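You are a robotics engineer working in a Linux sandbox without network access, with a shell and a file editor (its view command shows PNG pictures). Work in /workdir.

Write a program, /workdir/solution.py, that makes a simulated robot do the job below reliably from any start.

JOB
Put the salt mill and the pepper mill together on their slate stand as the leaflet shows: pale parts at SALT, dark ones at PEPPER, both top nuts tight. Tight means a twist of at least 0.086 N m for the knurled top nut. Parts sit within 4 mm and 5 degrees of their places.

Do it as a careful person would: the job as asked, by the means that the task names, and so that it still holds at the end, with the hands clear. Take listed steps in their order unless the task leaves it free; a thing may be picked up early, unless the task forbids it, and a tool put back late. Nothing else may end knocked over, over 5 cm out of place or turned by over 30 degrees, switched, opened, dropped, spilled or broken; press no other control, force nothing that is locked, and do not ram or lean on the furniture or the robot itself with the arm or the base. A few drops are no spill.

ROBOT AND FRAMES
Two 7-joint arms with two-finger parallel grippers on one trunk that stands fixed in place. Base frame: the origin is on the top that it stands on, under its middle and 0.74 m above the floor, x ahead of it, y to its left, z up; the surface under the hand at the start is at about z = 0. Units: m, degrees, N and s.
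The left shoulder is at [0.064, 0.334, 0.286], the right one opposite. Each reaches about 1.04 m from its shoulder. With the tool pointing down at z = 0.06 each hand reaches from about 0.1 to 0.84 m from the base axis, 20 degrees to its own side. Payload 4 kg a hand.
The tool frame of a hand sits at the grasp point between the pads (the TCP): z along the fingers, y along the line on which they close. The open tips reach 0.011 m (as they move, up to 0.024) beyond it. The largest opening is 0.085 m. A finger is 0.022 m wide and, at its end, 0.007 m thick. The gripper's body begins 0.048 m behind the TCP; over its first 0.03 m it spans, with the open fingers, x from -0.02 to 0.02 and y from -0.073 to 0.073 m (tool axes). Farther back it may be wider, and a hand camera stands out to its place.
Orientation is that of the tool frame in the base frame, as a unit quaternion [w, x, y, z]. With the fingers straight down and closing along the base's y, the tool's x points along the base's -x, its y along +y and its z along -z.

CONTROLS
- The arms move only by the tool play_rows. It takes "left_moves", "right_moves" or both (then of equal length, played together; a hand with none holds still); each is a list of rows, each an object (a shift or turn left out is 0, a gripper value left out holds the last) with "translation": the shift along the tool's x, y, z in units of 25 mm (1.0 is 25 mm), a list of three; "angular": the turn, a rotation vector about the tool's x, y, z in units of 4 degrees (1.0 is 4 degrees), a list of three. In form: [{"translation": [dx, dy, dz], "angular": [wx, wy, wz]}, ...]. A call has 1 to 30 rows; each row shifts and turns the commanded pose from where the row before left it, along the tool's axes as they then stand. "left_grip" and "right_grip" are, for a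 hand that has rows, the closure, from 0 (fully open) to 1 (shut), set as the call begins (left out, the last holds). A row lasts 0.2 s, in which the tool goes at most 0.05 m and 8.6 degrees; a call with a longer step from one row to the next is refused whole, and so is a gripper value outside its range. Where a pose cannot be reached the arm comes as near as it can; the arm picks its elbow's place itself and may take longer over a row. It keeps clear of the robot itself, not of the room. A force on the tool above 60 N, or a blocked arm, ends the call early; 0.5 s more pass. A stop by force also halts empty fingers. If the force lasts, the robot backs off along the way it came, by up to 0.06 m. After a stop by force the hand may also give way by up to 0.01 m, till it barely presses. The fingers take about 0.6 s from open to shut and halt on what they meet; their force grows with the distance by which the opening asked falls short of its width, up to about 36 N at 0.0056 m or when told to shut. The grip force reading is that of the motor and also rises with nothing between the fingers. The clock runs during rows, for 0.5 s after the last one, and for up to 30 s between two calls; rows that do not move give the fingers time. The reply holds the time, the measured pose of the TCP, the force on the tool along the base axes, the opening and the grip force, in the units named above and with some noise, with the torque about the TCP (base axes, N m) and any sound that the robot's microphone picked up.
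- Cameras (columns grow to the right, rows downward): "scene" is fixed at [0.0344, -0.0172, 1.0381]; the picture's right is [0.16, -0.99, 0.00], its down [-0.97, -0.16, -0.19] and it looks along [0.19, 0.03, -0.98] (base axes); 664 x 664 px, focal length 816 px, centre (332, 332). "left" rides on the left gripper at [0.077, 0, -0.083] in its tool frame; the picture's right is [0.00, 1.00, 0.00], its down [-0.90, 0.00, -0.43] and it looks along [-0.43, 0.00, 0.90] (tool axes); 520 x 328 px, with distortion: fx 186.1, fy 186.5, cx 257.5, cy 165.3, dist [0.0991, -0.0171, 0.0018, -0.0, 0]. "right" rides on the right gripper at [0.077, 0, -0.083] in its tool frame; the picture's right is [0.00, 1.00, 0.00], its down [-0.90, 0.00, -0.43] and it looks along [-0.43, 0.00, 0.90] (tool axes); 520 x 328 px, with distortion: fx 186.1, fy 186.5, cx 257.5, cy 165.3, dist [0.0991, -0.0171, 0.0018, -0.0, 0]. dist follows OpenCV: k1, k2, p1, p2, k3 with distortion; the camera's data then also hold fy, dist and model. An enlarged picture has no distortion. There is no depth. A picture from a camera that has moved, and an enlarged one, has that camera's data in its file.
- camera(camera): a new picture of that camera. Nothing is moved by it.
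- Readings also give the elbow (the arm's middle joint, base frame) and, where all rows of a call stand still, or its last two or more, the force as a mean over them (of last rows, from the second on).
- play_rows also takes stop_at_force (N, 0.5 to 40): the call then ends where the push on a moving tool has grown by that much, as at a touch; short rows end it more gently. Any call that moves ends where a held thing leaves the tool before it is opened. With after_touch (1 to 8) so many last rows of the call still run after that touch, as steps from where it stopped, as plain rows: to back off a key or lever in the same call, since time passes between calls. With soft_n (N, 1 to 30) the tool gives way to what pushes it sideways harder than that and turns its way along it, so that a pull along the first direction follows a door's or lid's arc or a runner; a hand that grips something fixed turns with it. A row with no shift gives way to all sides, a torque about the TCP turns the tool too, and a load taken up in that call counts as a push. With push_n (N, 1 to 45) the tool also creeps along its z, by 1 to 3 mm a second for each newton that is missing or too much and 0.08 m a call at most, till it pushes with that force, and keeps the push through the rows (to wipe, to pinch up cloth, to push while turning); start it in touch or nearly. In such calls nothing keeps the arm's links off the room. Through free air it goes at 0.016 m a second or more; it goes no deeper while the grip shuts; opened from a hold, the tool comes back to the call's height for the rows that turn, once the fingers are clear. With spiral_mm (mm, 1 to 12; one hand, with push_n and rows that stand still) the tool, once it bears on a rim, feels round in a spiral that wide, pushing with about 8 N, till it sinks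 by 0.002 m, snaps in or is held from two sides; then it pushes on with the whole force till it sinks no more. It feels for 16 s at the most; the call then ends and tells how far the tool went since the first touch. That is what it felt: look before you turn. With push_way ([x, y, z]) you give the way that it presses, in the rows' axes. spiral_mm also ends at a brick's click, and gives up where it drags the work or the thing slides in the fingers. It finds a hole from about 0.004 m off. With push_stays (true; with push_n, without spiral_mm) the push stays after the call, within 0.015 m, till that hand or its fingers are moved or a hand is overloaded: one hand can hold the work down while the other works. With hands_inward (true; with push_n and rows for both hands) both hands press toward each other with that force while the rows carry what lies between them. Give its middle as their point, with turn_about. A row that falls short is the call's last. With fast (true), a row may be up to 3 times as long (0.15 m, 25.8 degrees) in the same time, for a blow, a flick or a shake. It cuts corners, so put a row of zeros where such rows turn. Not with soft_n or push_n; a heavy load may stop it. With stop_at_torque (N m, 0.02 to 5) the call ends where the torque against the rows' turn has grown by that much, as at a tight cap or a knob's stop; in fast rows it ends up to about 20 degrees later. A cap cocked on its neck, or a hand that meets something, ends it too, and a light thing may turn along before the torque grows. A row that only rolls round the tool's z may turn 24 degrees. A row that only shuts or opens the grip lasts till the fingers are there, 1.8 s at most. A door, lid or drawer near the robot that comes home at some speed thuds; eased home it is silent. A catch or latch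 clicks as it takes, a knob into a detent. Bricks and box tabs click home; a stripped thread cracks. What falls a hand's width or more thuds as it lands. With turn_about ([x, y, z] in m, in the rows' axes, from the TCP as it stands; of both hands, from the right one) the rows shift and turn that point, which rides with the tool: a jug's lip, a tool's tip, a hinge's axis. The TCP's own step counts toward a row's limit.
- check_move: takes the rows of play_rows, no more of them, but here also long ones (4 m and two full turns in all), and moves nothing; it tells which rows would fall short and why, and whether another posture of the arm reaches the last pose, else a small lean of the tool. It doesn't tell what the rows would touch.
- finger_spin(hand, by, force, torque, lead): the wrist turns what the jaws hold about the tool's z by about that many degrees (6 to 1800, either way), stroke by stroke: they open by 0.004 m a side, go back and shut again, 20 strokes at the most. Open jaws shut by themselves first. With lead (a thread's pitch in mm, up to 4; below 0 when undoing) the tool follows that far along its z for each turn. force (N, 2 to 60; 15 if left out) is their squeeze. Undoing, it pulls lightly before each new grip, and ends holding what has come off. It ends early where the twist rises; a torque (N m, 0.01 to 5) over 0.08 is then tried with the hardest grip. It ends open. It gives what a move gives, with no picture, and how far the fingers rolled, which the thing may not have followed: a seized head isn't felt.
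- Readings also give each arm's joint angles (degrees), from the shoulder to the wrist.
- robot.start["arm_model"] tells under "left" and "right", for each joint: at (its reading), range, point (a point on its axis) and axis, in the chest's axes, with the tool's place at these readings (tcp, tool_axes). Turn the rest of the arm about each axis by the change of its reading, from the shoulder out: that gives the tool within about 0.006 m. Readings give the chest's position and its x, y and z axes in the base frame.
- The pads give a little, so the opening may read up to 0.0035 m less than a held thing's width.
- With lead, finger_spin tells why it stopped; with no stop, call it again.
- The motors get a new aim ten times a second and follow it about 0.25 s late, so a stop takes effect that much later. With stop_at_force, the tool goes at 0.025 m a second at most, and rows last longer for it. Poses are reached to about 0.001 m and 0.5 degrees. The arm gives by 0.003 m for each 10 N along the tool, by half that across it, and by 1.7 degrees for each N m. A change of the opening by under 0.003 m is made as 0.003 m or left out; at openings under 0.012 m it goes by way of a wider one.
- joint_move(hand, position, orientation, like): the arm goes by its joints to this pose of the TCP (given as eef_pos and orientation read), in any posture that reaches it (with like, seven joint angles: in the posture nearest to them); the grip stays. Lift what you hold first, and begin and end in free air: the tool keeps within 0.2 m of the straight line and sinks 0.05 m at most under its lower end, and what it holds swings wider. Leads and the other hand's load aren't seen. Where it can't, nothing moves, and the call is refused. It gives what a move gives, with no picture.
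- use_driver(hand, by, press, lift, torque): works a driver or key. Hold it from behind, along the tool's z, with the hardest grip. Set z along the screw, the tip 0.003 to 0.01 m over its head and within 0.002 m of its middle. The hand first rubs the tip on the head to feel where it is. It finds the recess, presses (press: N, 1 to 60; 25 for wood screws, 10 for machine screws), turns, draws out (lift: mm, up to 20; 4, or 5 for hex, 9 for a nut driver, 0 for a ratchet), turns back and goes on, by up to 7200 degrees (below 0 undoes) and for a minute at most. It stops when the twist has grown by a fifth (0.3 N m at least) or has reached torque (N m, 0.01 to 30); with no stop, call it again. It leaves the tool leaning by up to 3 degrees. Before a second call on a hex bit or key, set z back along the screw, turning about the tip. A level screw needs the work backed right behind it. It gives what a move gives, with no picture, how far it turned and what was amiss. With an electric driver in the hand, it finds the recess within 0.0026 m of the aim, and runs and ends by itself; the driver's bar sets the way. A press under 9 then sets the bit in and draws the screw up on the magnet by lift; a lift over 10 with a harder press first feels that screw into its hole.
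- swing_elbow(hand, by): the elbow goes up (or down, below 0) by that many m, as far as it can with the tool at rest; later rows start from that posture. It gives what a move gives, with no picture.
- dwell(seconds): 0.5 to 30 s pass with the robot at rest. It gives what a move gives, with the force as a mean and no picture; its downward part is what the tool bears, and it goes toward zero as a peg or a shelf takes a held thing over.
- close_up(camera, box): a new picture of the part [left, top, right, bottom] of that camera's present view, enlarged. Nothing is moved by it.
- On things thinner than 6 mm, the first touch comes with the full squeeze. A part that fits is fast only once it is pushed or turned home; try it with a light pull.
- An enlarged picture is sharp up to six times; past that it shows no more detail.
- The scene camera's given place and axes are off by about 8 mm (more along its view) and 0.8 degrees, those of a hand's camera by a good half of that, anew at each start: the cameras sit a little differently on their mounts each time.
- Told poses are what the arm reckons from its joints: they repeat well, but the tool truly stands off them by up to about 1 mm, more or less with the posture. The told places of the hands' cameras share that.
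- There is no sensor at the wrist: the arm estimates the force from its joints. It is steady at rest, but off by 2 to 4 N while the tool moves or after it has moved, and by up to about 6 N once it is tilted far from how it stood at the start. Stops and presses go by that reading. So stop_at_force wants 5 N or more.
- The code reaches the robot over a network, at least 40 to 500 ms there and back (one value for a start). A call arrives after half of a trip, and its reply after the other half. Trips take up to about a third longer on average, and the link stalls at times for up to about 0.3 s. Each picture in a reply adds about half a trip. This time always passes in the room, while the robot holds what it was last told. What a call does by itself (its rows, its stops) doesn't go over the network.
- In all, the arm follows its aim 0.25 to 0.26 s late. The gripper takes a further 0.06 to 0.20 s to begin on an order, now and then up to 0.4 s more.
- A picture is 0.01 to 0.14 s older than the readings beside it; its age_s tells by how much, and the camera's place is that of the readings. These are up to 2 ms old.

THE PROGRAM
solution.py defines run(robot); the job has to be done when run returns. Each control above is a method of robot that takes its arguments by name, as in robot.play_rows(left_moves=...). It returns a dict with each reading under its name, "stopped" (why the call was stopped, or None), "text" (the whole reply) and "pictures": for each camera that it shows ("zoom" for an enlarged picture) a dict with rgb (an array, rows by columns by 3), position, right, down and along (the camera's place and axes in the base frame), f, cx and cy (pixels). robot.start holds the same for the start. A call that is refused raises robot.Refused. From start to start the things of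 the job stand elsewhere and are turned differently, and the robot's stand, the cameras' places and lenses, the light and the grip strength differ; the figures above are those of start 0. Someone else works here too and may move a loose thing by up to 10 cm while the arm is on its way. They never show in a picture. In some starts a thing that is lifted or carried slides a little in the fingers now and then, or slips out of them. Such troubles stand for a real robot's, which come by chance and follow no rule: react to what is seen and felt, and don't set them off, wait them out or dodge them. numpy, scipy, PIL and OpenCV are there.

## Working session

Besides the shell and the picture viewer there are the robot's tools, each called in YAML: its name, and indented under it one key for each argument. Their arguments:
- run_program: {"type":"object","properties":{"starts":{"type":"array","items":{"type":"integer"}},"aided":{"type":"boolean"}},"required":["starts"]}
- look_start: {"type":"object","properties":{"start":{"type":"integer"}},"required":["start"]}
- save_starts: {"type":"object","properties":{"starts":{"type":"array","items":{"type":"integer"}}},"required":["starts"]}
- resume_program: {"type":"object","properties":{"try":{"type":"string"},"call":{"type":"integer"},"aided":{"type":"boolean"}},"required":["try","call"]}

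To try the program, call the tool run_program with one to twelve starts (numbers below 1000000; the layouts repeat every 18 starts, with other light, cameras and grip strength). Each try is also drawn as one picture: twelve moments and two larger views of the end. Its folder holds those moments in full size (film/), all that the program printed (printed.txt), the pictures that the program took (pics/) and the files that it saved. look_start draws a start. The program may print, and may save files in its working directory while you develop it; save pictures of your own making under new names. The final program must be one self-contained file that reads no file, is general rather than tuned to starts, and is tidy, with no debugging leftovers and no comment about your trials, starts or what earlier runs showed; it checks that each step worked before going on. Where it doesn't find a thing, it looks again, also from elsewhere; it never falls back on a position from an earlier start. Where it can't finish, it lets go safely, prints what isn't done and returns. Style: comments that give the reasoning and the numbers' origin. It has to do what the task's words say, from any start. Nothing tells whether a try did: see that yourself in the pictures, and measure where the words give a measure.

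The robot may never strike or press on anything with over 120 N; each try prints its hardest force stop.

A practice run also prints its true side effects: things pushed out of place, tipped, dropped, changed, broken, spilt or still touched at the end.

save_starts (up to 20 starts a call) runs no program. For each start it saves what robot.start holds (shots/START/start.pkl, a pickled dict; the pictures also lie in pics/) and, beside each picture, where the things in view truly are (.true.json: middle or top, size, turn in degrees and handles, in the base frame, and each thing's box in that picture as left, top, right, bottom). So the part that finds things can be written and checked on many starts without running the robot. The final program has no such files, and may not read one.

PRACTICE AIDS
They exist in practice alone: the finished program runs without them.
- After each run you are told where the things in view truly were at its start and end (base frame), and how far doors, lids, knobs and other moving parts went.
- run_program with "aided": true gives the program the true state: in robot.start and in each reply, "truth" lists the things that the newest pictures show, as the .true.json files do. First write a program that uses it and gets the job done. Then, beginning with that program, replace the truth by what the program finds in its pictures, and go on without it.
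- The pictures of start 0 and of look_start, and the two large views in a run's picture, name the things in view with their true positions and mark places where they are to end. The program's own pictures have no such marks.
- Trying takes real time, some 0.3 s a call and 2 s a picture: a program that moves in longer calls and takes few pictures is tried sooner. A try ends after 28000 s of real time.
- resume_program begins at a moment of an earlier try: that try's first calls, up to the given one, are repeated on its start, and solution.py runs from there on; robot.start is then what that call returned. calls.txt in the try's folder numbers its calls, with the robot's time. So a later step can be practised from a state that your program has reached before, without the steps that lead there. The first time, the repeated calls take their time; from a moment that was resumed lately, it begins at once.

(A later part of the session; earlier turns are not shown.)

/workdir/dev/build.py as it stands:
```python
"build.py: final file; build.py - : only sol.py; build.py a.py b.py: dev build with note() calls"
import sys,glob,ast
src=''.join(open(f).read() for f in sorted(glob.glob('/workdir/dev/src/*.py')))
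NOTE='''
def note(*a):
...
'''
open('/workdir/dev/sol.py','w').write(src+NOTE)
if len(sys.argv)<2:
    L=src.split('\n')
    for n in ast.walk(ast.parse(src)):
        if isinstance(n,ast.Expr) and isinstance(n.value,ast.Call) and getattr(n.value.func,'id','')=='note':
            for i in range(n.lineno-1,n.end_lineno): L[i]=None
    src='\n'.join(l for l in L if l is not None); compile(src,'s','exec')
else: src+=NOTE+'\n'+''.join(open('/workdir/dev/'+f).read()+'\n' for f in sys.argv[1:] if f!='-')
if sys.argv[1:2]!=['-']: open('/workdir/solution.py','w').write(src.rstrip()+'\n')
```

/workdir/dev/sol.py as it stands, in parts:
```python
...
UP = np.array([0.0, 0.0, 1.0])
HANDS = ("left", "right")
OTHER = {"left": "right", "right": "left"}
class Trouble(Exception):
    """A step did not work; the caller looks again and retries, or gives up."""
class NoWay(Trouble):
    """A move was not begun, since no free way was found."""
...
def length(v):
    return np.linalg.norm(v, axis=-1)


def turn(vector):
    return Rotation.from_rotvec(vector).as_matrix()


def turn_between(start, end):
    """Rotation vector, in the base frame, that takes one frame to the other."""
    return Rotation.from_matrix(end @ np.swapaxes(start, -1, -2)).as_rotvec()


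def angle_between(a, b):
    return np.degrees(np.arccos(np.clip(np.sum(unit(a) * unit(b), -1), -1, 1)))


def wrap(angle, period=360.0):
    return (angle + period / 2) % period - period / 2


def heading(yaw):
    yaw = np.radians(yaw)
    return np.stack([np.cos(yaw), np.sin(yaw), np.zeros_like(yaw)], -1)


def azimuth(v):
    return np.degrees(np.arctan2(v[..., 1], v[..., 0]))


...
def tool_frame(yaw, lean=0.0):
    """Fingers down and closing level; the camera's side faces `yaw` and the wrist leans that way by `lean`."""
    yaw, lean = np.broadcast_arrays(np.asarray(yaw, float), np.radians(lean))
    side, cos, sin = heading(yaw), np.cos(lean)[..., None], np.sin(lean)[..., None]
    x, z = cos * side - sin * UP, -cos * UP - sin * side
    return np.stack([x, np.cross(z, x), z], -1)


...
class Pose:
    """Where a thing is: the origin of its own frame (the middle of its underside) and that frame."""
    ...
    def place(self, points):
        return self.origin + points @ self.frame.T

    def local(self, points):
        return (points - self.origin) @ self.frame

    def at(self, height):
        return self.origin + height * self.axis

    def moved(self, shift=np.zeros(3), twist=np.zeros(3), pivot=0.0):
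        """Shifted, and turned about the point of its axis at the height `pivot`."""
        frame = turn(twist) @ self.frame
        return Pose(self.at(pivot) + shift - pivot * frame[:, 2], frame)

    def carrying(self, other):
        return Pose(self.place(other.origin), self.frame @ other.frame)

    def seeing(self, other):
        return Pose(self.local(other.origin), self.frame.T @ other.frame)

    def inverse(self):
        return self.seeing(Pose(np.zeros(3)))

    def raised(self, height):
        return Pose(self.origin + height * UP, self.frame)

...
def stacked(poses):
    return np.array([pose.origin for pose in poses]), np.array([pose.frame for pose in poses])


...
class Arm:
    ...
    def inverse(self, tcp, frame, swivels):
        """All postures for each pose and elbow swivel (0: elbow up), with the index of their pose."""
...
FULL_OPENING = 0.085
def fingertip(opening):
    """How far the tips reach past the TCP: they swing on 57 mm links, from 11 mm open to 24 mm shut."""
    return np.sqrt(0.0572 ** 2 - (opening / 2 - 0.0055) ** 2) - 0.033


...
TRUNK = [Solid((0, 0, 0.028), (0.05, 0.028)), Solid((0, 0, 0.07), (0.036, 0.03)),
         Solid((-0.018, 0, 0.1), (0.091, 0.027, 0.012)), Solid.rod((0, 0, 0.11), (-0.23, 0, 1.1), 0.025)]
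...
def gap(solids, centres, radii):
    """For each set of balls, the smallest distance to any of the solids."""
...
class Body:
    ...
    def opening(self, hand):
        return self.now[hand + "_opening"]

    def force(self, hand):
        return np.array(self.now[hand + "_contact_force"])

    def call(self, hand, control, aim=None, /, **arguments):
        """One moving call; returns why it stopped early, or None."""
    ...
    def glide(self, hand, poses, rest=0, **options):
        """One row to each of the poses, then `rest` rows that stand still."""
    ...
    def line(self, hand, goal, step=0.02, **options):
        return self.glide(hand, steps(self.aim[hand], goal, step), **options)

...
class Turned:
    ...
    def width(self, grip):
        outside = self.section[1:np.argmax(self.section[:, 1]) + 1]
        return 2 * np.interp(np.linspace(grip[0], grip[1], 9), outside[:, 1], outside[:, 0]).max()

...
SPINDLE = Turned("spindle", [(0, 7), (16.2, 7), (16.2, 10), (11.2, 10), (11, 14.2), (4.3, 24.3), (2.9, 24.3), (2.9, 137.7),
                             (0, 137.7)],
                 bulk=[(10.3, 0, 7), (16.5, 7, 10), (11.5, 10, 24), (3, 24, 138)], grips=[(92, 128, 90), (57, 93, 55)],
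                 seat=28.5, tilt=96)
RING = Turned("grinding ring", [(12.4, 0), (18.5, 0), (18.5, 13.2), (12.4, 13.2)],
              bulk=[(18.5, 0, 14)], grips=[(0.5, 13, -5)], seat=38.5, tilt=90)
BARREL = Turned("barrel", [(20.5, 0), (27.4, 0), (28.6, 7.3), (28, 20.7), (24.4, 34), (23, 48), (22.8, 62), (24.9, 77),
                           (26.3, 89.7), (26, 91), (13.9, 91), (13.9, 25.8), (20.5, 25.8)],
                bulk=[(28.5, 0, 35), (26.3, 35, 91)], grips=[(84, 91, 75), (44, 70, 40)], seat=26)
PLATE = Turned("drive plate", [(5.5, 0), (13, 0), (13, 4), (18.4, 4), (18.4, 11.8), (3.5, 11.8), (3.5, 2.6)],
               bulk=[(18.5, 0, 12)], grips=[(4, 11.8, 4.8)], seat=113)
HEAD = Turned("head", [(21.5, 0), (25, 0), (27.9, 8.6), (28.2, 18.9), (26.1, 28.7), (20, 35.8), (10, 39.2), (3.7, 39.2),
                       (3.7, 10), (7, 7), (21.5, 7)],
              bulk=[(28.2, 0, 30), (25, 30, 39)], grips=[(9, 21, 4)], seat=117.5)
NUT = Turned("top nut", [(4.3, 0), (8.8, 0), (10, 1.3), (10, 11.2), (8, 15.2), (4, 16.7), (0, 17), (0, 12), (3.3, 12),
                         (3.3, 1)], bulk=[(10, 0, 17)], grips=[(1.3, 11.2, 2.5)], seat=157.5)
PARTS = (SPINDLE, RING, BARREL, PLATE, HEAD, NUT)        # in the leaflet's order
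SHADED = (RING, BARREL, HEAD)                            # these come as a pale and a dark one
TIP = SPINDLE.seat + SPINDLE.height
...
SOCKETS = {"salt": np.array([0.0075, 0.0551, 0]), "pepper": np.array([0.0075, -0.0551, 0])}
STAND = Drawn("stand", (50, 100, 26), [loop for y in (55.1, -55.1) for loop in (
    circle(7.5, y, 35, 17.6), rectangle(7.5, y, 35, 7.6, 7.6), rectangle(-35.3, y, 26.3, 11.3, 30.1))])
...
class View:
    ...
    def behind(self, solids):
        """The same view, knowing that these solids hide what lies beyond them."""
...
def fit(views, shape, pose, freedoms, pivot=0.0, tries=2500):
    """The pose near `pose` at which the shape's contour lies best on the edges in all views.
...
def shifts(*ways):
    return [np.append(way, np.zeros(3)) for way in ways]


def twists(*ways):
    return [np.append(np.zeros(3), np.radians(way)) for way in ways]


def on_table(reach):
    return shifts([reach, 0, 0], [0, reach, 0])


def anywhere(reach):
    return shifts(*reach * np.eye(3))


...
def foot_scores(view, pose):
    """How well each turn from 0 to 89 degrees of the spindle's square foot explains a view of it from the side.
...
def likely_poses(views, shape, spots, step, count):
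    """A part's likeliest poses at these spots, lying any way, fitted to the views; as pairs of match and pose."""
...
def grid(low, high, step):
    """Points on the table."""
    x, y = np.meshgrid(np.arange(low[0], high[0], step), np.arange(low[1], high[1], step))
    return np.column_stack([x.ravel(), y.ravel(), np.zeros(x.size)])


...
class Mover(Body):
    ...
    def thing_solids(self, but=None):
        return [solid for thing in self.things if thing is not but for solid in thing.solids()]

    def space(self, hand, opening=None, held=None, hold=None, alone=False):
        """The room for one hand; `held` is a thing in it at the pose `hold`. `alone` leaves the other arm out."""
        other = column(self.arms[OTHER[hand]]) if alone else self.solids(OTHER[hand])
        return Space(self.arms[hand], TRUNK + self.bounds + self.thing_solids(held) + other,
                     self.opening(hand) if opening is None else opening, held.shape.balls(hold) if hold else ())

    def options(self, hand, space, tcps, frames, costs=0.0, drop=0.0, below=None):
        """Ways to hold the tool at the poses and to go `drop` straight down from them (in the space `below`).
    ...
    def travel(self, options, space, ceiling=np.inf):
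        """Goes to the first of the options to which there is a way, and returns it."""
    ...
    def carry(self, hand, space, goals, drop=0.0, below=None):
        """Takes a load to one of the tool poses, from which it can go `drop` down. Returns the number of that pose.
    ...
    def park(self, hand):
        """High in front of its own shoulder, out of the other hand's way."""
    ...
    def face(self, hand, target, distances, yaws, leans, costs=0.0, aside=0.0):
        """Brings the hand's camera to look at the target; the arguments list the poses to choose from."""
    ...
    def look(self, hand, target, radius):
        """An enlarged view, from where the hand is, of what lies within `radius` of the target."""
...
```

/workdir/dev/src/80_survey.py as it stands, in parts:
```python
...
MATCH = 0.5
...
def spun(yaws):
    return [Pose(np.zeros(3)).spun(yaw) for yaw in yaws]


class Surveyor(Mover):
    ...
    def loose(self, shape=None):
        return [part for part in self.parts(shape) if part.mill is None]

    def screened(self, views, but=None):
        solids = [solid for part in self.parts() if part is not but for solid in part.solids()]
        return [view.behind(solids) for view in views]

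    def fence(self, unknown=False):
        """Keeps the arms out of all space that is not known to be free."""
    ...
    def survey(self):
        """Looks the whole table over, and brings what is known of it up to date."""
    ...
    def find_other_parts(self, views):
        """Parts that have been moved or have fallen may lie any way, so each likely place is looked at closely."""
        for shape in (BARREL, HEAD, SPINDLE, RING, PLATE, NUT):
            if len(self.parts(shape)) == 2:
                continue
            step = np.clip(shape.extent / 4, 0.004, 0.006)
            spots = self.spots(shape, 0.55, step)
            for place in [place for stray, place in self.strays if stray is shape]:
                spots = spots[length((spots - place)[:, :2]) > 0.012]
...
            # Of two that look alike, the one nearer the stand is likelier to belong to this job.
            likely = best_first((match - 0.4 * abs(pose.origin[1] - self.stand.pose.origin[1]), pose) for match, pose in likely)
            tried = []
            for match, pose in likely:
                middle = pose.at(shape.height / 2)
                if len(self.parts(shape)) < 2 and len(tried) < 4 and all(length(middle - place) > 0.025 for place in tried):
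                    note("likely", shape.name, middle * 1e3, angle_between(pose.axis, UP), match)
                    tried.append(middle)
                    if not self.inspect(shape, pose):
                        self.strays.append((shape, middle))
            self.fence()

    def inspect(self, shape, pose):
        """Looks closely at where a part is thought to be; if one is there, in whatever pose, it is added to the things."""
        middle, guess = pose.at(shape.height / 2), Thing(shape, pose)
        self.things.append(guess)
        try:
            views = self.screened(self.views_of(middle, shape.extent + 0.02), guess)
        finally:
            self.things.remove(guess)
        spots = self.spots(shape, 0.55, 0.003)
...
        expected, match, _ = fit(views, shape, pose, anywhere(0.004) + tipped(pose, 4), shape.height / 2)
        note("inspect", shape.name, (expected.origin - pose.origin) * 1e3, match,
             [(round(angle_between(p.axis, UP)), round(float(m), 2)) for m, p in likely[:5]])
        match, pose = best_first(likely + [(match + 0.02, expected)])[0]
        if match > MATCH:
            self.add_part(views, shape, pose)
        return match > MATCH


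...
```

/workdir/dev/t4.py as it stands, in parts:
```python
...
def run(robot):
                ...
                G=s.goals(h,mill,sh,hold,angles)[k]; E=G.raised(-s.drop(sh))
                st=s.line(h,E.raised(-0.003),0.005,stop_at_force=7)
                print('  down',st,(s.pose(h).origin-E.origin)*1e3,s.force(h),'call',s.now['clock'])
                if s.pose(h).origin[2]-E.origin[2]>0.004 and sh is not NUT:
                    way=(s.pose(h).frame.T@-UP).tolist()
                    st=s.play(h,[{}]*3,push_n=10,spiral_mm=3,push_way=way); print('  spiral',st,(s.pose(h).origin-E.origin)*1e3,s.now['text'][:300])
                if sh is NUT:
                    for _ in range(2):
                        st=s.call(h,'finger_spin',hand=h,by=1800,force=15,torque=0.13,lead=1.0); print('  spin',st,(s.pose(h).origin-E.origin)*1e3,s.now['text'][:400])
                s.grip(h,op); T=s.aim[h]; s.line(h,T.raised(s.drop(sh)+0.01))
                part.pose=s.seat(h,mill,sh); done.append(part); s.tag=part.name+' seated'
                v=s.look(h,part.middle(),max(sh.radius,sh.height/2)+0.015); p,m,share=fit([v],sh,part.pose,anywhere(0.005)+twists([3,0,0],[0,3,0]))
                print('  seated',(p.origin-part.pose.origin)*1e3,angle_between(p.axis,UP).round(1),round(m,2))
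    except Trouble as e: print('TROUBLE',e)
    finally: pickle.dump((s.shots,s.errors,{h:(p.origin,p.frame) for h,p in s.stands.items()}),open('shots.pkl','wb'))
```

```bash
cd /workdir/dev; python3 - <<'E'
p='src/80_survey.py'; s=open(p).read()
s=s.replace("""            likely = likely_poses(self.screened(views), shape, spots, step, 3)
""","""            likely = self.unclaimed(shape, likely_poses(self.screened(views), shape, spots, step, 3))
""")
s=s.replace("""        likely = likely_poses(views, shape, spots[length((spots - middle)[:, :2]) < 0.018], 0.003, 1)
""","""        likely = self.unclaimed(shape, likely_poses(views, shape, spots[length((spots - middle)[:, :2]) < 0.018], 0.003, 1))
""")
s=s.replace('''    def inspect(self, shape, pose):''','''    def unclaimed(self, shape, likely):
        """Leaves out the poses that are only a second reading of a part that is known already."""
        solids = [solid for part in self.loose() for solid in part.solids()]
        return [(match, pose) for match, pose in likely if gap(solids, pose.at(shape.height / 2)[None, None], 0.006)[0] > 0]

    def inspect(self, shape, pose):''')
open(p,'w').write(s)
E
cat > src/85_grasp.py <<'E'
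# ---------------------------------------------------------------- taking parts up and putting them down

HOVER = 0.06                # the hand stops this far above a grasp, where its camera sees the part between the fingers
SPINS = np.arange(0, 360, 15.0)
# How high a part's underside is held before it goes down: over the shaft's tip, and for those with a narrow hole
# high enough for the camera to see that tip past them.
ABOVE = {SPINDLE: 0.08, RING: TIP + 0.026, BARREL: TIP + 0.026, PLATE: TIP + 0.05, HEAD: TIP + 0.07, NUT: TIP + 0.035}
# Tilts at which a part may be put down on the way to being upright. From those under 90 it settles upright by itself.
RESTS = {SPINDLE: (0,), RING: (0,), BARREL: (0, 90), PLATE: (0, 70, 90), HEAD: (0, 45, 70, 90), NUT: (0, 90)}


def hold_for(shape, grip, slant, limits):
    """The part's pose in the tool frame, with the tool at `slant` to its axis; None if the pads cannot hold it so.

    Of the pads, 22 by 37 mm, as much as possible lies on the band `grip`. `limits` are pairs of a direction in the
    part's frame and how far that way from the part's origin the pads may reach.
    """
    frame, middle, band = tool_frame(0, slant), grip[:2].mean(), np.linspace(grip[0], grip[1], 11)[:, None]
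    aside, deep = (a.ravel() for a in np.meshgrid(np.arange(-9, 9.1, 0.5) / 1000, np.arange(-2, 22.1, 0.5) / 1000))
    across, along = aside + (band - middle) * frame[2, 0], deep - (band - middle) * frame[2, 2]
    margin = np.minimum(np.minimum(along, 0.037 - along), 0.011 - np.abs(across))
    quality = np.clip(margin / 0.005, 0, 1).mean(0) - 2 * np.abs(deep - 0.016) - 2 * np.abs(aside)
    fine = margin.max(0) > 0.0035
    for way, room in limits:
        x, _, z = way @ frame
        fine &= middle * way[2] + 0.011 * abs(x) - aside * x + deep * z <= room + 1e-6
    if not fine.any():
        return None
    best = np.argmax(quality + 9 * fine)
    return Pose(middle * UP - frame @ [aside[best], 0, fingertip(shape.width(grip)) - deep[best]], frame).inverse()


def holding(poses, hold):
    """The tool's poses that put the part at these."""
    return [pose.carrying(hold.inverse()) for pose in poses]


class Grasp:
    """How a part is to be taken, and where to: `rest` is None for its seat, else its tilt on the table."""

    def __init__(self, hand, part, grip, slant, hold, spins, rest):
        self.hand, self.part, self.slant, self.hold, self.spins, self.rest = hand, part, slant, hold, spins, rest
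        self.width = part.shape.width(grip)
        self.opening = min(self.width + 0.024, FULL_OPENING)

    def tools(self):
        return holding([self.part.pose.spun(spin) for spin in self.spins], self.hold)


class Handler(Surveyor):
    """Picks parts up, and puts them down where and how the next grasp needs them."""

    def __init__(self, robot):
        super().__init__(robot)
        self.grasp = None           # set while a hand is down at a part or holds it
        self.way_out = 0.0          # the height to which that hand must rise before it may move aside

    def seat(self, hand, shape, mill):
        stand = self.stands[hand] if hand else self.stand.pose
        return Pose(stand.place(SOCKETS[mill] + shape.seat * UP), stand.frame)

    def shaft_of(self, part):
        """The mill on whose socket or shaft the part sits, at whatever height; else None."""
        for mill in SOCKETS:
            if part.pose.axis[2] > 0.8 and length((part.pose.origin - self.seat(None, part.shape, mill).origin)[:2]) < 0.014:
                return mill
        return None

    def lift_for(self, part):
        return max(0.04, ABOVE[part.shape] - part.pose.origin[2]) if self.shaft_of(part) else 0.04

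    def grasps(self, hand, part, rest):
        """The grasps that keep the pads off the table here and off what lies under the part at its next place."""
        shape, pose, tilt = part.shape, part.pose, angle_between(part.pose.axis, UP)
        slants = [0] if shape is NUT and rest is None else range(-150, 151, 5 if tilt > 20 or shape is RING else 10)
        for slant in sorted(slants, key=lambda slant: (abs(slant) - tilt) ** 2 + (abs(slant) - (rest or 0)) ** 2):
            frames = np.array([pose.spun(spin).frame for spin in SPINS]) @ tool_frame(0, slant)
            fine = (np.abs(frames[:, 2, 1]) < 0.08) & (frames[:, 2, 2] < min(-0.35, frames[:, 2, 2].min() + 0.1))
            if not fine.any() or abs(abs(slant) - (rest or 0)) > (90 if rest is None else 65):
                continue
            # A part that has to be turned over is taken near its middle, where its weight does not twist it.
            for grip in shape.grips[::1 if tilt < 45 else -1]:
                limits = [(-pose.spun(spin).frame[2], pose.origin[2] - shape.lowest(pose) - 0.0025) for spin in SPINS[fine]]
                if rest is None:
                    limits.append((-UP, -grip[2]))
                else:                       # on the table it may be let go 4 mm early
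                    resting = shape.resting(rest).spun(180 * (slant > 0))
                    limits.append((-resting.frame[2], resting.origin[2] + 0.002))
                hold = hold_for(shape, grip, slant, limits)
                if hold:
                    yield Grasp(hand, part, grip, slant, hold, SPINS[fine], rest)

    def spaces(self, grasp, alone=False):
        """The room for the hand with the part in it, and for the hand by itself."""
        return (self.space(grasp.hand, grasp.opening, grasp.part, grasp.hold, alone),
                self.space(grasp.hand, grasp.opening, grasp.part, None, alone))

    def over_seat(self, grasp, mill, spins=SPINS):
        """The tool's poses above the part's seat, and how far it has to go down from them."""
        shape = grasp.part.shape
        drop = ABOVE[shape] - shape.seat
        return holding([self.seat(grasp.hand, shape, mill).raised(drop).spun(spin) for spin in spins], grasp.hold), drop

    def over_table(self, grasp):
        """The same for free places on the table, near where the part is."""
        part, (right, left) = grasp.part, self.sides
        spots = grid((0.15, right + 0.08), (0.45, left - 0.08), 0.02)
        room = np.minimum(gap(TRUNK + self.bounds + self.thing_solids(part), spots[:, None] + 0.01 * UP, 0.0), 0.1)
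        costs, poses = length(spots - part.middle()) - 8 * room, []
        for _ in range(3):
            spot = spots[np.argmin(costs)]
            costs = costs + 0.5 * (length(spots - spot) < 0.07)
            spot = spot + self.stands[grasp.hand].origin[2] * UP
            poses += [part.shape.resting(grasp.rest, yaw).spun(180 * (grasp.slant > 0)).moved(spot) for yaw in SPINS[::2]]
        tools = holding(poses, grasp.hold)
        pads = min(tools[0].place([x, 0, fingertip(grasp.width)])[2] for x in (-0.011, 0.011))
        return [tool.raised(HOVER + max(0, 0.002 - pads)) for tool in tools], HOVER

    def plan(self, part, mill):
        """A grasp that takes the part to its seat; failing that, one that leaves it lying better on the table."""
        tilt, drop = angle_between(part.pose.axis, UP), max(HOVER, self.lift_for(part))
        for rest in (None, *(rest for rest in RESTS[part.shape] if rest == 0 or rest < tilt - 25)):
            for hand in sorted(HANDS, key=lambda hand: length(self.arms[hand].shoulder - part.middle())):
                for grasp in self.grasps(hand, part, rest):
                    tcps, frames = stacked(grasp.tools())
                    if self.options(hand, self.space(hand, grasp.opening, alone=True), tcps + drop * UP, frames, 0.0, drop):
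                        goals, down = self.over_seat(grasp, mill) if rest is None else self.over_table(grasp)
                        loaded, empty = self.spaces(grasp, alone=True)
                        if self.options(hand, loaded, *stacked(goals), 0.0, down, empty):
                            return grasp
        raise NoWay(f"the {part.shape.name} cannot be reached")

    def close_on(self, grasp):
        """Goes over the part, looks where exactly it lies now, goes down and shuts the fingers."""
        hand, part, shape, drop = grasp.hand, grasp.part, grasp.part.shape, max(HOVER, self.lift_for(grasp.part))
        self.park(OTHER[hand])
        self.grip(hand, grasp.opening)
        space, (tcps, frames) = self.space(hand), stacked(grasp.tools())
        index = self.travel(self.options(hand, space, tcps + drop * UP, frames, 0.0, drop), space).index
        views = self.screened([self.look(hand, part.middle(), shape.extent + 0.014)], part)
        # One view tells no heights; a part that stands on the table has the table's.
        standing = part.pose.axis[2] > 0.999 and abs(part.pose.origin[2]) < 0.004
        pose = part.pose.raised(self.stands[hand].origin[2] - part.pose.origin[2]) if standing else part.pose
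        freedoms = on_table(0.008) + ([] if abs(pose.axis[2]) > 0.95 else twists(8 * UP))
        pose, match, share = fit(views, shape, pose, freedoms, shape.height / 2)
        note("pick", shape.name, hand, grasp.slant, grasp.rest, (pose.origin - part.pose.origin) * 1e3, match, share)
        if match < MATCH - 0.05:
            raise Trouble(f"the {shape.name} is no longer where it was")
        part.pose = pose
        tool = grasp.tools()[index]
        self.line(hand, tool.raised(drop))
        self.grasp, self.way_out = grasp, tool.origin[2] + drop
        self.line(hand, tool, 0.008, stop_at_force=12, rest=1)
        if length(self.pose(hand).origin - tool.origin) > 0.003:
            raise Trouble(f"the fingers met something on the way down to the {shape.name}")
        self.grip(hand, 0)
        # The fingers bring the part to their middle.
        hold = self.pose(hand).seeing(pose.spun(grasp.spins[index]))
        grasp.hold = Pose(hold.origin - (hold.local(np.zeros(3))[2] * hold.axis[1] + hold.origin[1]) * np.array([0, 1, 0]), hold.frame)
        note("  grip", self.opening(hand) * 1e3, grasp.width * 1e3, (self.pose(hand).origin - tool.origin) * 1e3)
        self.check_grip(grasp)

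    def check_grip(self, grasp):
        # The pads give by up to 3.5 mm.
        if not max(grasp.width - 0.005, 0.003) < self.opening(grasp.hand) < grasp.width + 0.004:
            raise Trouble(f"the {grasp.part.shape.name} is not in the fingers")

    def pick(self, grasp):
        self.close_on(grasp)
        lift = self.lift_for(grasp.part)
        self.way_out = self.aim[grasp.hand].origin[2] + lift
        stop = self.line(grasp.hand, self.aim[grasp.hand].raised(lift), 0.008)
        if stop:
            raise Trouble(stop)
        self.check_grip(grasp)

    def bring(self, grasp, goals, drop=0.0):
        """Carries the part to one of the tool's poses; returns the number of that one."""
        self.way_out, (loaded, empty) = 0.0, self.spaces(grasp)
        index = self.carry(grasp.hand, loaded, goals, drop, empty)
        grasp.part.pose = self.pose(grasp.hand).carrying(grasp.hold)
        self.way_out = self.aim[grasp.hand].origin[2]
        self.check_grip(grasp)
        return index

    def set_down(self, grasp):
        goals, drop = self.over_table(grasp)
        goal = goals[self.bring(grasp, goals, drop)]
        self.line(grasp.hand, goal.raised(0.012 - drop), 0.008, stop_at_force=8) \
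            or self.line(grasp.hand, goal.raised(-drop), 0.002, stop_at_force=6, rest=1)
        self.release(grasp)

    def release(self, grasp):
        """Opens the fingers and rises. The part is then no longer among the things until it has been seen again."""
        grasp.part.pose = self.pose(grasp.hand).carrying(grasp.hold)
        self.grip(grasp.hand, grasp.opening)
        self.rise(grasp.hand)
        self.things.remove(grasp.part)
        self.grasp = None

    def rise(self, hand):
        aim = self.aim[hand]
        if self.way_out > aim.origin[2] + 0.002:
            return self.line(hand, aim.raised(self.way_out - aim.origin[2]), 0.012)
        return None

    def let_go(self):
        """After trouble: whatever the hand still holds goes gently onto the table, and the hand goes up."""
        grasp = self.grasp
        if grasp is None:
            return
        hand = grasp.hand
        if grasp.width / 2 < self.opening(hand) < grasp.opening - 0.006:
            with contextlib.suppress(Trouble):
                self.rise(hand)
                for grasp.rest in (0, 90):
                    with contextlib.suppress(NoWay):
                        return self.set_down(grasp)
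            if self.opening(hand) > grasp.width / 2:
                # No free place can be reached: straight down, until the part or the fingers touch.
                self.way_out = max(self.way_out, self.aim[hand].origin[2])
                self.line(hand, self.aim[hand].raised(-self.aim[hand].origin[2]), 0.003, stop_at_force=6)
        self.release(grasp)


E
cat > src/90_job.py <<'E'
# ---------------------------------------------------------------- the job

# Sideways offsets with which a part is offered again when it has met a rim; the holes forgive about a millimetre.
OFFSETS = np.vstack([np.zeros(3), 0.001 * heading(np.array([0, 180, 60, 240, 120, 300.0])),
                     0.002 * heading(np.array([0, 180, 90, 270, 45, 225, 135, 315.0]))])
THREAD = 0.0056             # the nut rests this far above its seat on the shaft's tip, before it is turned
PITCH = 1.0                 # mm a turn
TORQUE = 0.2                # well over the 0.086 N m asked for, since the twist is only read to about 0.1 N m


class Assembler(Handler):
    """Puts the parts on the stand, one after the other."""

    def square_foot(self, grasp, mill):
        """Learns how the spindle's square foot is turned in the hand; the other hand looks at it from the side."""
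        viewer, part, scores = OTHER[grasp.hand], grasp.part, []
        self.bring(grasp, [goal.raised(0.07) for goal in self.over_seat(grasp, mill)[0]])
        yaws, leans, distances = (a.ravel() for a in np.meshgrid(np.arange(0, 360, 10.0), [70, 60, 50], [0.17, 0.21]))
        costs = 4 * (70 - leans) + 800 * distances
        with contextlib.suppress(NoWay):
            while len(scores) < 3:
                yaw = yaws[self.face(viewer, part.pose.at(0.008), distances, yaws, leans, costs).index]
                costs = costs + 8 * np.maximum(0, 25 - np.abs(wrap(yaws - yaw, 90)))
                view = self.look(viewer, part.pose.at(0.015), 0.025)
                pose, match, _ = fit([view], SPINDLE, part.pose, anywhere(0.006))
                scores.append(foot_scores(view, pose))
                note("  foot", yaw, (pose.origin - part.pose.origin) * 1e3, match, scores[-1].argmax(), scores[-1].max())
        self.park(viewer)
        if not scores:
            raise Trouble("the spindle's foot could not be seen")
        grasp.hold = grasp.hold.spun(np.argmax(np.sum(scores, 0)))

    def check_hold(self, grasp):
        """Looks how the part lies in the fingers now, since it may have slid on the way."""
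        shape, tool = grasp.part.shape, self.pose(grasp.hand)
        pose, across = tool.carrying(grasp.hold), tool.frame[:, 1]
        views = [self.look(grasp.hand, pose.at(shape.height / 2), shape.extent + 0.014)]
        pivot, ahead = pose.local(tool.origin)[2], np.cross(across, pose.axis)
        # One view can hardly tell a slide along the axis from one toward the camera, so it takes clear signs of one.
        firm = fit(views, shape, pose, shifts(0.003 * ahead, 0.001 * across) + twists(3 * across, ahead), pivot)
        slid = fit(views, shape, pose, shifts(0.008 * ahead, 0.001 * across, 0.01 * pose.axis)
                   + twists(15 * across, 2 * ahead), pivot, 8000)
        seen, match, _ = slid if slid[1] > firm[1] + 0.06 else firm
        note("  held", *[x for p, m, _ in (firm, slid) for x in (tool.frame.T @ (p.origin - pose.origin) * 1e3,
             np.degrees(turn_between(pose.frame, p.frame)) @ tool.frame[:, :2], m)])
        if match < MATCH - 0.05:
            raise Trouble(f"the {shape.name} lies askew in the fingers")
        grasp.hold, grasp.part.pose = tool.seeing(seen), seen

    def sight(self, grasp, mill):
        """Where the part must enter and where it is to sit, seen from the same place as the part itself."""
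        hand, shape = grasp.hand, grasp.part.shape
        seat = self.seat(hand, shape, mill)
        if shape is SPINDLE:
            views = [self.look(hand, seat.origin, 0.045).behind(grasp.part.solids())]
            stand, match, _ = fit(views, STAND, self.stands[hand], on_table(0.003))
            note("  socket", (stand.origin - self.stands[hand].origin) * 1e3, match)
            if match < MATCH - 0.1:
                raise Trouble("the socket is not where it was")
            seat = seat.moved(stand.origin - self.stands[hand].origin)
        if shape in (SPINDLE, RING, BARREL):
            return seat.origin, seat
        # The spindle has some play in its socket, which leaves its tip up to 2 mm off the middle.
        spindle = self.seat(hand, SPINDLE, mill)
        stack = {part.shape: part for part in self.parts() if part.mill == mill}
        views = self.screened([self.look(hand, spindle.at(SPINDLE.height - 0.008), 0.016)], stack[SPINDLE])
        seen, match, _ = fit(views, SPINDLE, spindle, on_table(0.004))
        barrel = self.stand.pose.local(stack[BARREL].pose.at(BARREL.height)) - SOCKETS[mill]
        note("  tip", (seen.origin - spindle.origin) * 1e3, match, barrel * 1e3)
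        entry = seat.origin + (seen.origin - spindle.origin) * (match > MATCH - 0.1)
        return entry, Pose(seat.place(barrel * [1, 1, 0]) if shape is PLATE else entry, seat.frame)

    def lower(self, grasp, entry, seat):
        """Lowers the part until it bears; returns whether that is on its seat."""
        hand, ahead = grasp.hand, self.pose(grasp.hand).frame[:, 1]
        offsets = OFFSETS @ turn(np.radians(azimuth(ahead) + 90) * UP).T        # first along the line of sight

        def tools(heights, offset):
            # Once it is on the shaft, the part goes over from the tip's place to the middle of its seat.
            shares = np.interp(seat.origin[2] + heights, [TIP - 0.04, TIP - 0.012], [0, 1])
            return holding([seat.moved(share * (entry - seat.origin) * [1, 1, 0] + offset + height * UP)
                            for share, height in zip(shares, heights)], grasp.hold)

        height = (0.036 if grasp.part.shape is SPINDLE else TIP) + 0.008 - seat.origin[2]
        stop = (self.line(hand, tools(np.array([ABOVE[grasp.part.shape] - seat.origin[2]]), 0)[0])
                or self.line(hand, tools(np.array([height]), 0)[0], 0.01))
        if stop:
            raise Trouble(stop)
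        for offset in offsets:
            way = tools(np.arange(height, -0.003, -0.0025), offset)
            self.glide(hand, way[:1], rest=1)
            stop = self.glide(hand, way[1:], stop_at_force=7)
            self.check_grip(grasp)
            left = self.pose(hand).carrying(grasp.hold).origin[2] - seat.origin[2]
            note("  down", offset[:2] * 1e3, left * 1e3, self.force(hand), stop and stop[-40:])
            if left < 0.002:
                return True
            height = left + 0.003
            self.glide(hand, tools(np.array([height]), offset))
        return False

    def put_on(self, grasp, mill):
        shape = grasp.part.shape
        for _ in range(3):
            spins = SPINS
            if shape is SPINDLE:
                self.square_foot(grasp, mill)
                spins = SPINS[::6]
            spin = spins[self.bring(grasp, *self.over_seat(grasp, mill, spins))]
            self.check_hold(grasp)
            entry, seat = self.sight(grasp, mill)
            if self.lower(grasp, entry, seat.spun(spin).raised(THREAD * (shape is NUT))):
                return
            self.rise(grasp.hand)
        raise Trouble(f"the {shape.name} does not go onto its seat")

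    def tighten(self, grasp):
        """Runs the nut down its thread. Returns whether the twist rose, and rose again at once on a second try."""
        hand, nut = grasp.hand, self.pose(grasp.hand).carrying(grasp.hold)
        tool = self.pose(hand)
        centre, lowest = nut.at(nut.local(tool.origin)[2]), self.stands[hand].origin[2] + NUT.seat + 0.0025 + fingertip(grasp.width)
        grasp.opening, twists_felt = grasp.width + 0.016, 0
        for _ in range(7):
            stop = self.call(hand, "finger_spin", hand=hand, by=900, force=15, torque=TORQUE, lead=PITCH)
            tool = self.pose(hand)
            note("  spin", stop, self.now.get("fingers rolled"), (tool.origin - centre) * 1e3, (tool.origin[2] - lowest) * 1e3)
            if stop and "twist" not in stop:
                raise Trouble(stop)
            twists_felt = twists_felt + 1 if stop and abs(self.now["fingers rolled"]) < 45 else int(bool(stop))
            if twists_felt == 2:
                return True
            # The tool wanders by a millimetre or two in the strokes, so it is set over the nut again.
            self.line(hand, Pose([*centre[:2], max(tool.origin[2], lowest)], tool_frame(azimuth(tool.frame[:, 0]))))
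        return False

    def is_home(self, part, mill):
        # Somewhat inside the 4 mm and 5 degrees asked for, as they are only measured to about 1 mm and 1 degree.
        off = part.pose.origin - self.seat(None, part.shape, mill).origin
        note("  home?", off * 1e3, angle_between(part.pose.axis, UP))
        return length(off) < 0.0033 and angle_between(part.pose.axis, UP) < (8 if part.shape is NUT else 4.2)

    def choose(self, shape, mill, attempt):
        """The loose part that is to go into this mill."""
        parts = self.loose(shape)
        if shape in SHADED:
            # Pale parts are at least 1.6 times as bright as the table, dark ones darker than it.
            parts.sort(key=lambda part: part.shade, reverse=mill == "salt")
            if len(self.parts(shape)) < 2:
                parts = [part for part in parts if (part.shade > 0.15) == (mill == "salt")]
            parts = parts[:1]
        if not parts:
            raise Trouble(f"no {shape.name} was found")
        socket = self.seat(None, shape, mill).origin
        parts.sort(key=lambda part: (self.shaft_of(part) != mill, -(part.middle() - self.stand.pose.origin) @ (socket - self.stand.pose.origin)))
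        return parts[0 if self.shaft_of(parts[0]) == mill else attempt // 2 % len(parts)]

    def fit_part(self, shape, mill):
        """Goes on until a part of that shape is seen to sit in the mill, looking round again after any trouble."""
        tight, troubles = shape is not NUT, 0
        for _ in range(12):
            try:
                part = self.choose(shape, mill, troubles)
                if tight and self.shaft_of(part) == mill and self.is_home(part, mill):
                    part.mill = mill
                    return
                grasp = self.plan(part, mill)
                if shape is NUT and self.shaft_of(part) == mill and part.pose.origin[2] < NUT.seat + THREAD - 0.0015:
                    self.close_on(grasp)        # it has taken the thread, and would pull the spindle up with it
                else:
                    self.pick(grasp)
                    if grasp.rest is None:
                        self.put_on(grasp, mill)
                if grasp.rest is not None:
                    self.set_down(grasp)
                else:
                    if shape is NUT:
                        tight = self.tighten(grasp)
                    self.release(grasp)
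                    if shape is NUT:
                        part.pose = self.seat(None, NUT, mill)
                if not self.inspect(shape, part.pose):
                    raise Trouble(f"the {shape.name} is not where it was put")
            except Trouble as why:
                print(f"{mill} mill, {shape.name}: {why}; looking again")
                troubles += 1
                self.look_round()
        raise Trouble(f"the {shape.name} could not be fitted")

    def look_round(self):
        for tries_left in (2, 1, 0):
            try:
                self.let_go()
                return self.survey()
            except Trouble as why:
                note("survey failed", why)
                if not tries_left:
                    raise

    def assemble(self):
        for hand in HANDS:
            self.line(hand, self.aim[hand].raised(max(0, 0.37 - self.aim[hand].origin[2])), 0.03)
        self.fence()
        self.look_round()
        for shape in PARTS:
            for mill in SOCKETS:
                self.fit_part(shape, mill)

    def undone(self):
        return [f"{shape.name} of the {mill} mill" for shape in PARTS for mill in SOCKETS
                if all(part.mill != mill for part in self.parts(shape))]

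    def finish(self):
        for step in (self.let_go, lambda: self.park("left"), lambda: self.park("right")):
            with contextlib.suppress(Trouble):
                step()


def run(robot):
    job = Assembler(robot)
    try:
        job.assemble()
    except Trouble as why:
        print(f"Stopped: {why}.")
    job.finish()
    undone = job.undone()
    print("Not done: " + ", ".join(undone) + "." if undone else "Both mills are put together, with their top nuts tight.")
E
python3 build.py -; grep -n "parked" src/*.py
```

```text
src/70_mover.py:30:        self.parked = set()
src/70_mover.py:74:            self.parked.discard(hand)
src/70_mover.py:139:        if hand not in self.parked:
src/70_mover.py:144:            self.parked.add(hand)
src/80_survey.py:71:        for hand in sorted(HANDS, key=lambda hand: length(self.arms[hand].shoulder - target) + 0.2 * (hand in self.parked)):
```

```bash
cd /workdir; ls; ls dev dev/src; wc -l dev/src/*; cat dev/build.py; cat dev/src/10_geom.py dev/src/20_arm.py
```

```text
dev
pics
runs
shots
solution.py
start0
v
dev:
__pycache__
aid.py
b1.py
base.py
build.py
c1.py
c2.py
cal.pkl
d0.py
d1.py
d2.py
d3.py
d4.py
d5.py
d6.py
f1.py
f2.py
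fake.py
mont.py
o1.py
o2.py
ov.py
pr.sh
sh.py
sol.py
src
t1.py
t2.py
t3.py
t4.py
t5.py
t6.py

dev/src:
10_geom.py
20_arm.py
30_space.py
40_body.py
50_shapes.py
60_vision.py
65_scan.py
70_mover.py
80_survey.py
85_grasp.py
90_job.py
  129 dev/src/10_geom.py
   79 dev/src/20_arm.py
  171 dev/src/30_space.py
   73 dev/src/40_body.py
  151 dev/src/50_shapes.py
  255 dev/src/60_vision.py
  112 dev/src/65_scan.py
  176 dev/src/70_mover.py
  255 dev/src/80_survey.py
  225 dev/src/85_grasp.py
  226 dev/src/90_job.py
 1852 total
"build.py: final file; build.py - : only sol.py; build.py a.py b.py: dev build with note() calls"
import sys,glob,ast
src=''.join(open(f).read() for f in sorted(glob.glob('/workdir/dev/src/*.py')))
NOTE='''
def note(*a):
    print(*[np.round(np.asarray(x,float),2).tolist() if isinstance(x,(np.ndarray,np.floating,float)) else x for x in a])
'''
open('/workdir/dev/sol.py','w').write(src+NOTE)
if len(sys.argv)<2:
    L=src.split('\n')
    for n in ast.walk(ast.parse(src)):
        if isinstance(n,ast.Expr) and isinstance(n.value,ast.Call) and getattr(n.value.func,'id','')=='note':
            for i in range(n.lineno-1,n.end_lineno): L[i]=None
    src='\n'.join(l for l in L if l is not None); compile(src,'s','exec')
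else: src+=NOTE+'\n'+''.join(open('/workdir/dev/'+f).read()+'\n' for f in sys.argv[1:] if f!='-')
if sys.argv[1:2]!=['-']: open('/workdir/solution.py','w').write(src.rstrip()+'\n')
import contextlib
import copy
import functools

import cv2
import numpy as np
from scipy.optimize import least_squares
from scipy.spatial.transform import Rotation

# Lengths are in metres. Angles are in degrees, except inside rotation vectors.
UP = np.array([0.0, 0.0, 1.0])
HANDS = ("left", "right")
OTHER = {"left": "right", "right": "left"}


class Trouble(Exception):
    """A step did not work; the caller looks again and retries, or gives up."""


class NoWay(Trouble):
    """A move was not begun, since no free way was found."""


def unit(v):
    v = np.asarray(v, float)
    return v / np.maximum(np.linalg.norm(v, axis=-1, keepdims=True), 1e-12)


def length(v):
    return np.linalg.norm(v, axis=-1)


def turn(vector):
    return Rotation.from_rotvec(vector).as_matrix()


def turn_between(start, end):
    """Rotation vector, in the base frame, that takes one frame to the other."""
    return Rotation.from_matrix(end @ np.swapaxes(start, -1, -2)).as_rotvec()


def angle_between(a, b):
    return np.degrees(np.arccos(np.clip(np.sum(unit(a) * unit(b), -1), -1, 1)))


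def wrap(angle, period=360.0):
    return (angle + period / 2) % period - period / 2


def heading(yaw):
    yaw = np.radians(yaw)
    return np.stack([np.cos(yaw), np.sin(yaw), np.zeros_like(yaw)], -1)


def azimuth(v):
    return np.degrees(np.arctan2(v[..., 1], v[..., 0]))


def frame_about(axis):
    """A frame whose z is the given axis and whose y is level."""
    axis = unit(axis)
    y = heading(azimuth(axis) + 90)
    return np.column_stack([np.cross(y, axis), y, axis])


def tool_frame(yaw, lean=0.0):
    """Fingers down and closing level; the camera's side faces `yaw` and the wrist leans that way by `lean`."""
    yaw, lean = np.broadcast_arrays(np.asarray(yaw, float), np.radians(lean))
    side, cos, sin = heading(yaw), np.cos(lean)[..., None], np.sin(lean)[..., None]
    x, z = cos * side - sin * UP, -cos * UP - sin * side
    return np.stack([x, np.cross(z, x), z], -1)


def about_axis(axis, angle):
    """Rotation matrices about one unit axis for an array of angles in radians."""
    k = np.cross(np.eye(3), axis)
    angle = np.asarray(angle)[..., None, None]
    return np.eye(3) + np.sin(angle) * k + (1 - np.cos(angle)) * (k @ k)


class Pose:
    """Where a thing is: the origin of its own frame (the middle of its underside) and that frame."""

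    def __init__(self, origin, frame=np.eye(3)):
        self.origin, self.frame = np.array(origin, float), frame
        self.axis = frame[:, 2]

    def place(self, points):
        return self.origin + points @ self.frame.T

    def local(self, points):
        return (points - self.origin) @ self.frame

    def at(self, height):
        return self.origin + height * self.axis

    def moved(self, shift=np.zeros(3), twist=np.zeros(3), pivot=0.0):
        """Shifted, and turned about the point of its axis at the height `pivot`."""
        frame = turn(twist) @ self.frame
        return Pose(self.at(pivot) + shift - pivot * frame[:, 2], frame)

    def carrying(self, other):
        return Pose(self.place(other.origin), self.frame @ other.frame)

    def seeing(self, other):
        return Pose(self.local(other.origin), self.frame.T @ other.frame)

    def inverse(self):
        return self.seeing(Pose(np.zeros(3)))

    def raised(self, height):
        return Pose(self.origin + height * UP, self.frame)

    def spun(self, angle):
        """Turned about its own axis."""
        return Pose(self.origin, self.frame @ turn(np.radians(angle) * UP))


def steps(start, goal, step):
    """Poses along the straight way to the goal, at most `step` and 6 degrees apart."""
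    shift, twist = goal.origin - start.origin, turn_between(start.frame, goal.frame)
    count = int(max(1, np.ceil(length(shift) / step), np.ceil(np.degrees(length(twist)) / 6)))
    return [start.moved(shift * i / count, twist * i / count) for i in range(1, count + 1)]


def stacked(poses):
    return np.array([pose.origin for pose in poses]), np.array([pose.frame for pose in poses])


# ---------------------------------------------------------------- the arms

class Arm:
    """Kinematics of one arm, from the model that the robot gives at the start. Works on batches."""

    def __init__(self, start, hand):
        model, chest = start["arm_model"][hand], np.array(start["chest axes"]).T
        self.low, self.high = np.array(model["range"]).T
        self.zero = np.array(model["at"])
        self.points = np.array(model["point"]) @ chest.T + start["chest position"]
        self.axes = unit(np.array(model["axis"]) @ chest.T)
        self.tcp = chest @ model["tcp"] + start["chest position"]
        self.frame = Rotation.from_matrix(chest @ np.array(model["tool_axes"]).T).as_matrix()
        # At zero readings the arm stands straight up, with its axes along z and y by turns.
        self.tcp, self.frame, self.points, self.axes = (a[0] for a in self.forward(np.zeros(7)))
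        self.zero = np.zeros(7)
        self.signs = np.sign(self.axes[np.arange(7), [2, 1, 2, 1, 2, 1, 2]])
        self.shoulder = np.append(self.points[0, :2], self.points[1, 2])
        self.upper, self.fore, self.last = np.diff(np.append(self.points[1::2, 2], self.tcp[2]))

    def forward(self, q):
        """TCP, tool frame, and a point and the direction of each joint's axis."""
        q = np.radians(np.atleast_2d(q) - self.zero)
        frame, shift = np.tile(np.eye(3), (len(q), 1, 1)), np.zeros((len(q), 3))
        points, axes = [], []
        for i in range(7):
            points.append(frame @ self.points[i] + shift)
            axes.append(frame @ self.axes[i])
            frame = frame @ about_axis(self.axes[i], q[:, i])
            shift = points[-1] - frame @ self.points[i]
        return frame @ self.tcp + shift, frame @ self.frame, np.stack(points, 1), np.stack(axes, 1)

    def track(self, q, tcp, frame, steps=3):
        """The nearest joint angles that bring the tool to the pose, and by how much they miss it."""
        q = np.array(np.atleast_2d(q), float)
        for step in range(steps + 1):
            at, held, points, axes = self.forward(q)
            error = np.concatenate([tcp - at, 0.3 * turn_between(held, frame)], 1)
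            if step == steps:
                return q, length(error)
            jacobian = np.concatenate([np.cross(axes, at[:, None] - points), 0.3 * axes], 2)
            normal = np.swapaxes(jacobian, 1, 2) @ jacobian + 1e-5 * np.eye(6)
            change = np.degrees(jacobian @ np.linalg.solve(normal, error[..., None]))[..., 0]
            q += change / np.maximum(1, np.abs(change).max(1, keepdims=True) / 20)

    def inverse(self, tcp, frame, swivels):
        """All postures for each pose and elbow swivel (0: elbow up), with the index of their pose."""
        index, swivel, flip_shoulder, flip_wrist = (
            a.ravel() for a in np.meshgrid(np.arange(len(tcp)), np.radians(swivels), [1, -1], [1, -1], indexing="ij"))
        tcp, frame = tcp[index], frame[index]
        reach = tcp - self.last * frame[:, :, 2] - self.shoulder
        span, along = length(reach), unit(reach)
        cos = np.clip((self.upper ** 2 + span ** 2 - self.fore ** 2) / (2 * self.upper * span), -1, 1)[:, None]
        top = unit(UP - along * along[:, 2:])
        out = top * np.cos(swivel)[:, None] + np.cross(along, top) * np.sin(swivel)[:, None]
        upper = cos * along + np.sqrt(1 - cos ** 2) * out
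        fore = unit(reach - self.upper * upper)
        hinge = np.cross(out, along)
        shoulder, elbow = (np.stack([np.cross(hinge, z), hinge, z], -1) for z in (upper, fore))
        wrist = np.swapaxes(elbow, 1, 2) @ frame @ self.frame.T

        def zyz(m, flip):
            return [np.arctan2(flip * m[:, 1, 2], flip * m[:, 0, 2]), flip * np.arccos(np.clip(m[:, 2, 2], -1, 1)),
                    np.arctan2(flip * m[:, 2, 1], -flip * m[:, 2, 0])]

        bend = np.radians(angle_between(upper, fore))
        q = np.degrees(np.stack(zyz(shoulder, flip_shoulder) + [bend] + zyz(wrist, flip_wrist), 1)) * self.signs
        keep = self.slack(q) > 0
        if not keep.any():
            return q[keep], index[keep]
        q, miss = self.track(q[keep], tcp[keep], frame[keep])
        good = (miss < 0.001) & (self.slack(q) > 0)
        return q[good], index[keep][good]

    def slack(self, q):
        """Degrees left to the nearest joint limit; the elbow's count fourfold, as it has few to spare."""
        return (np.minimum(q - self.low, self.high - q) * [1, 1, 1, 4, 1, 1, 1]).min(-1)
```

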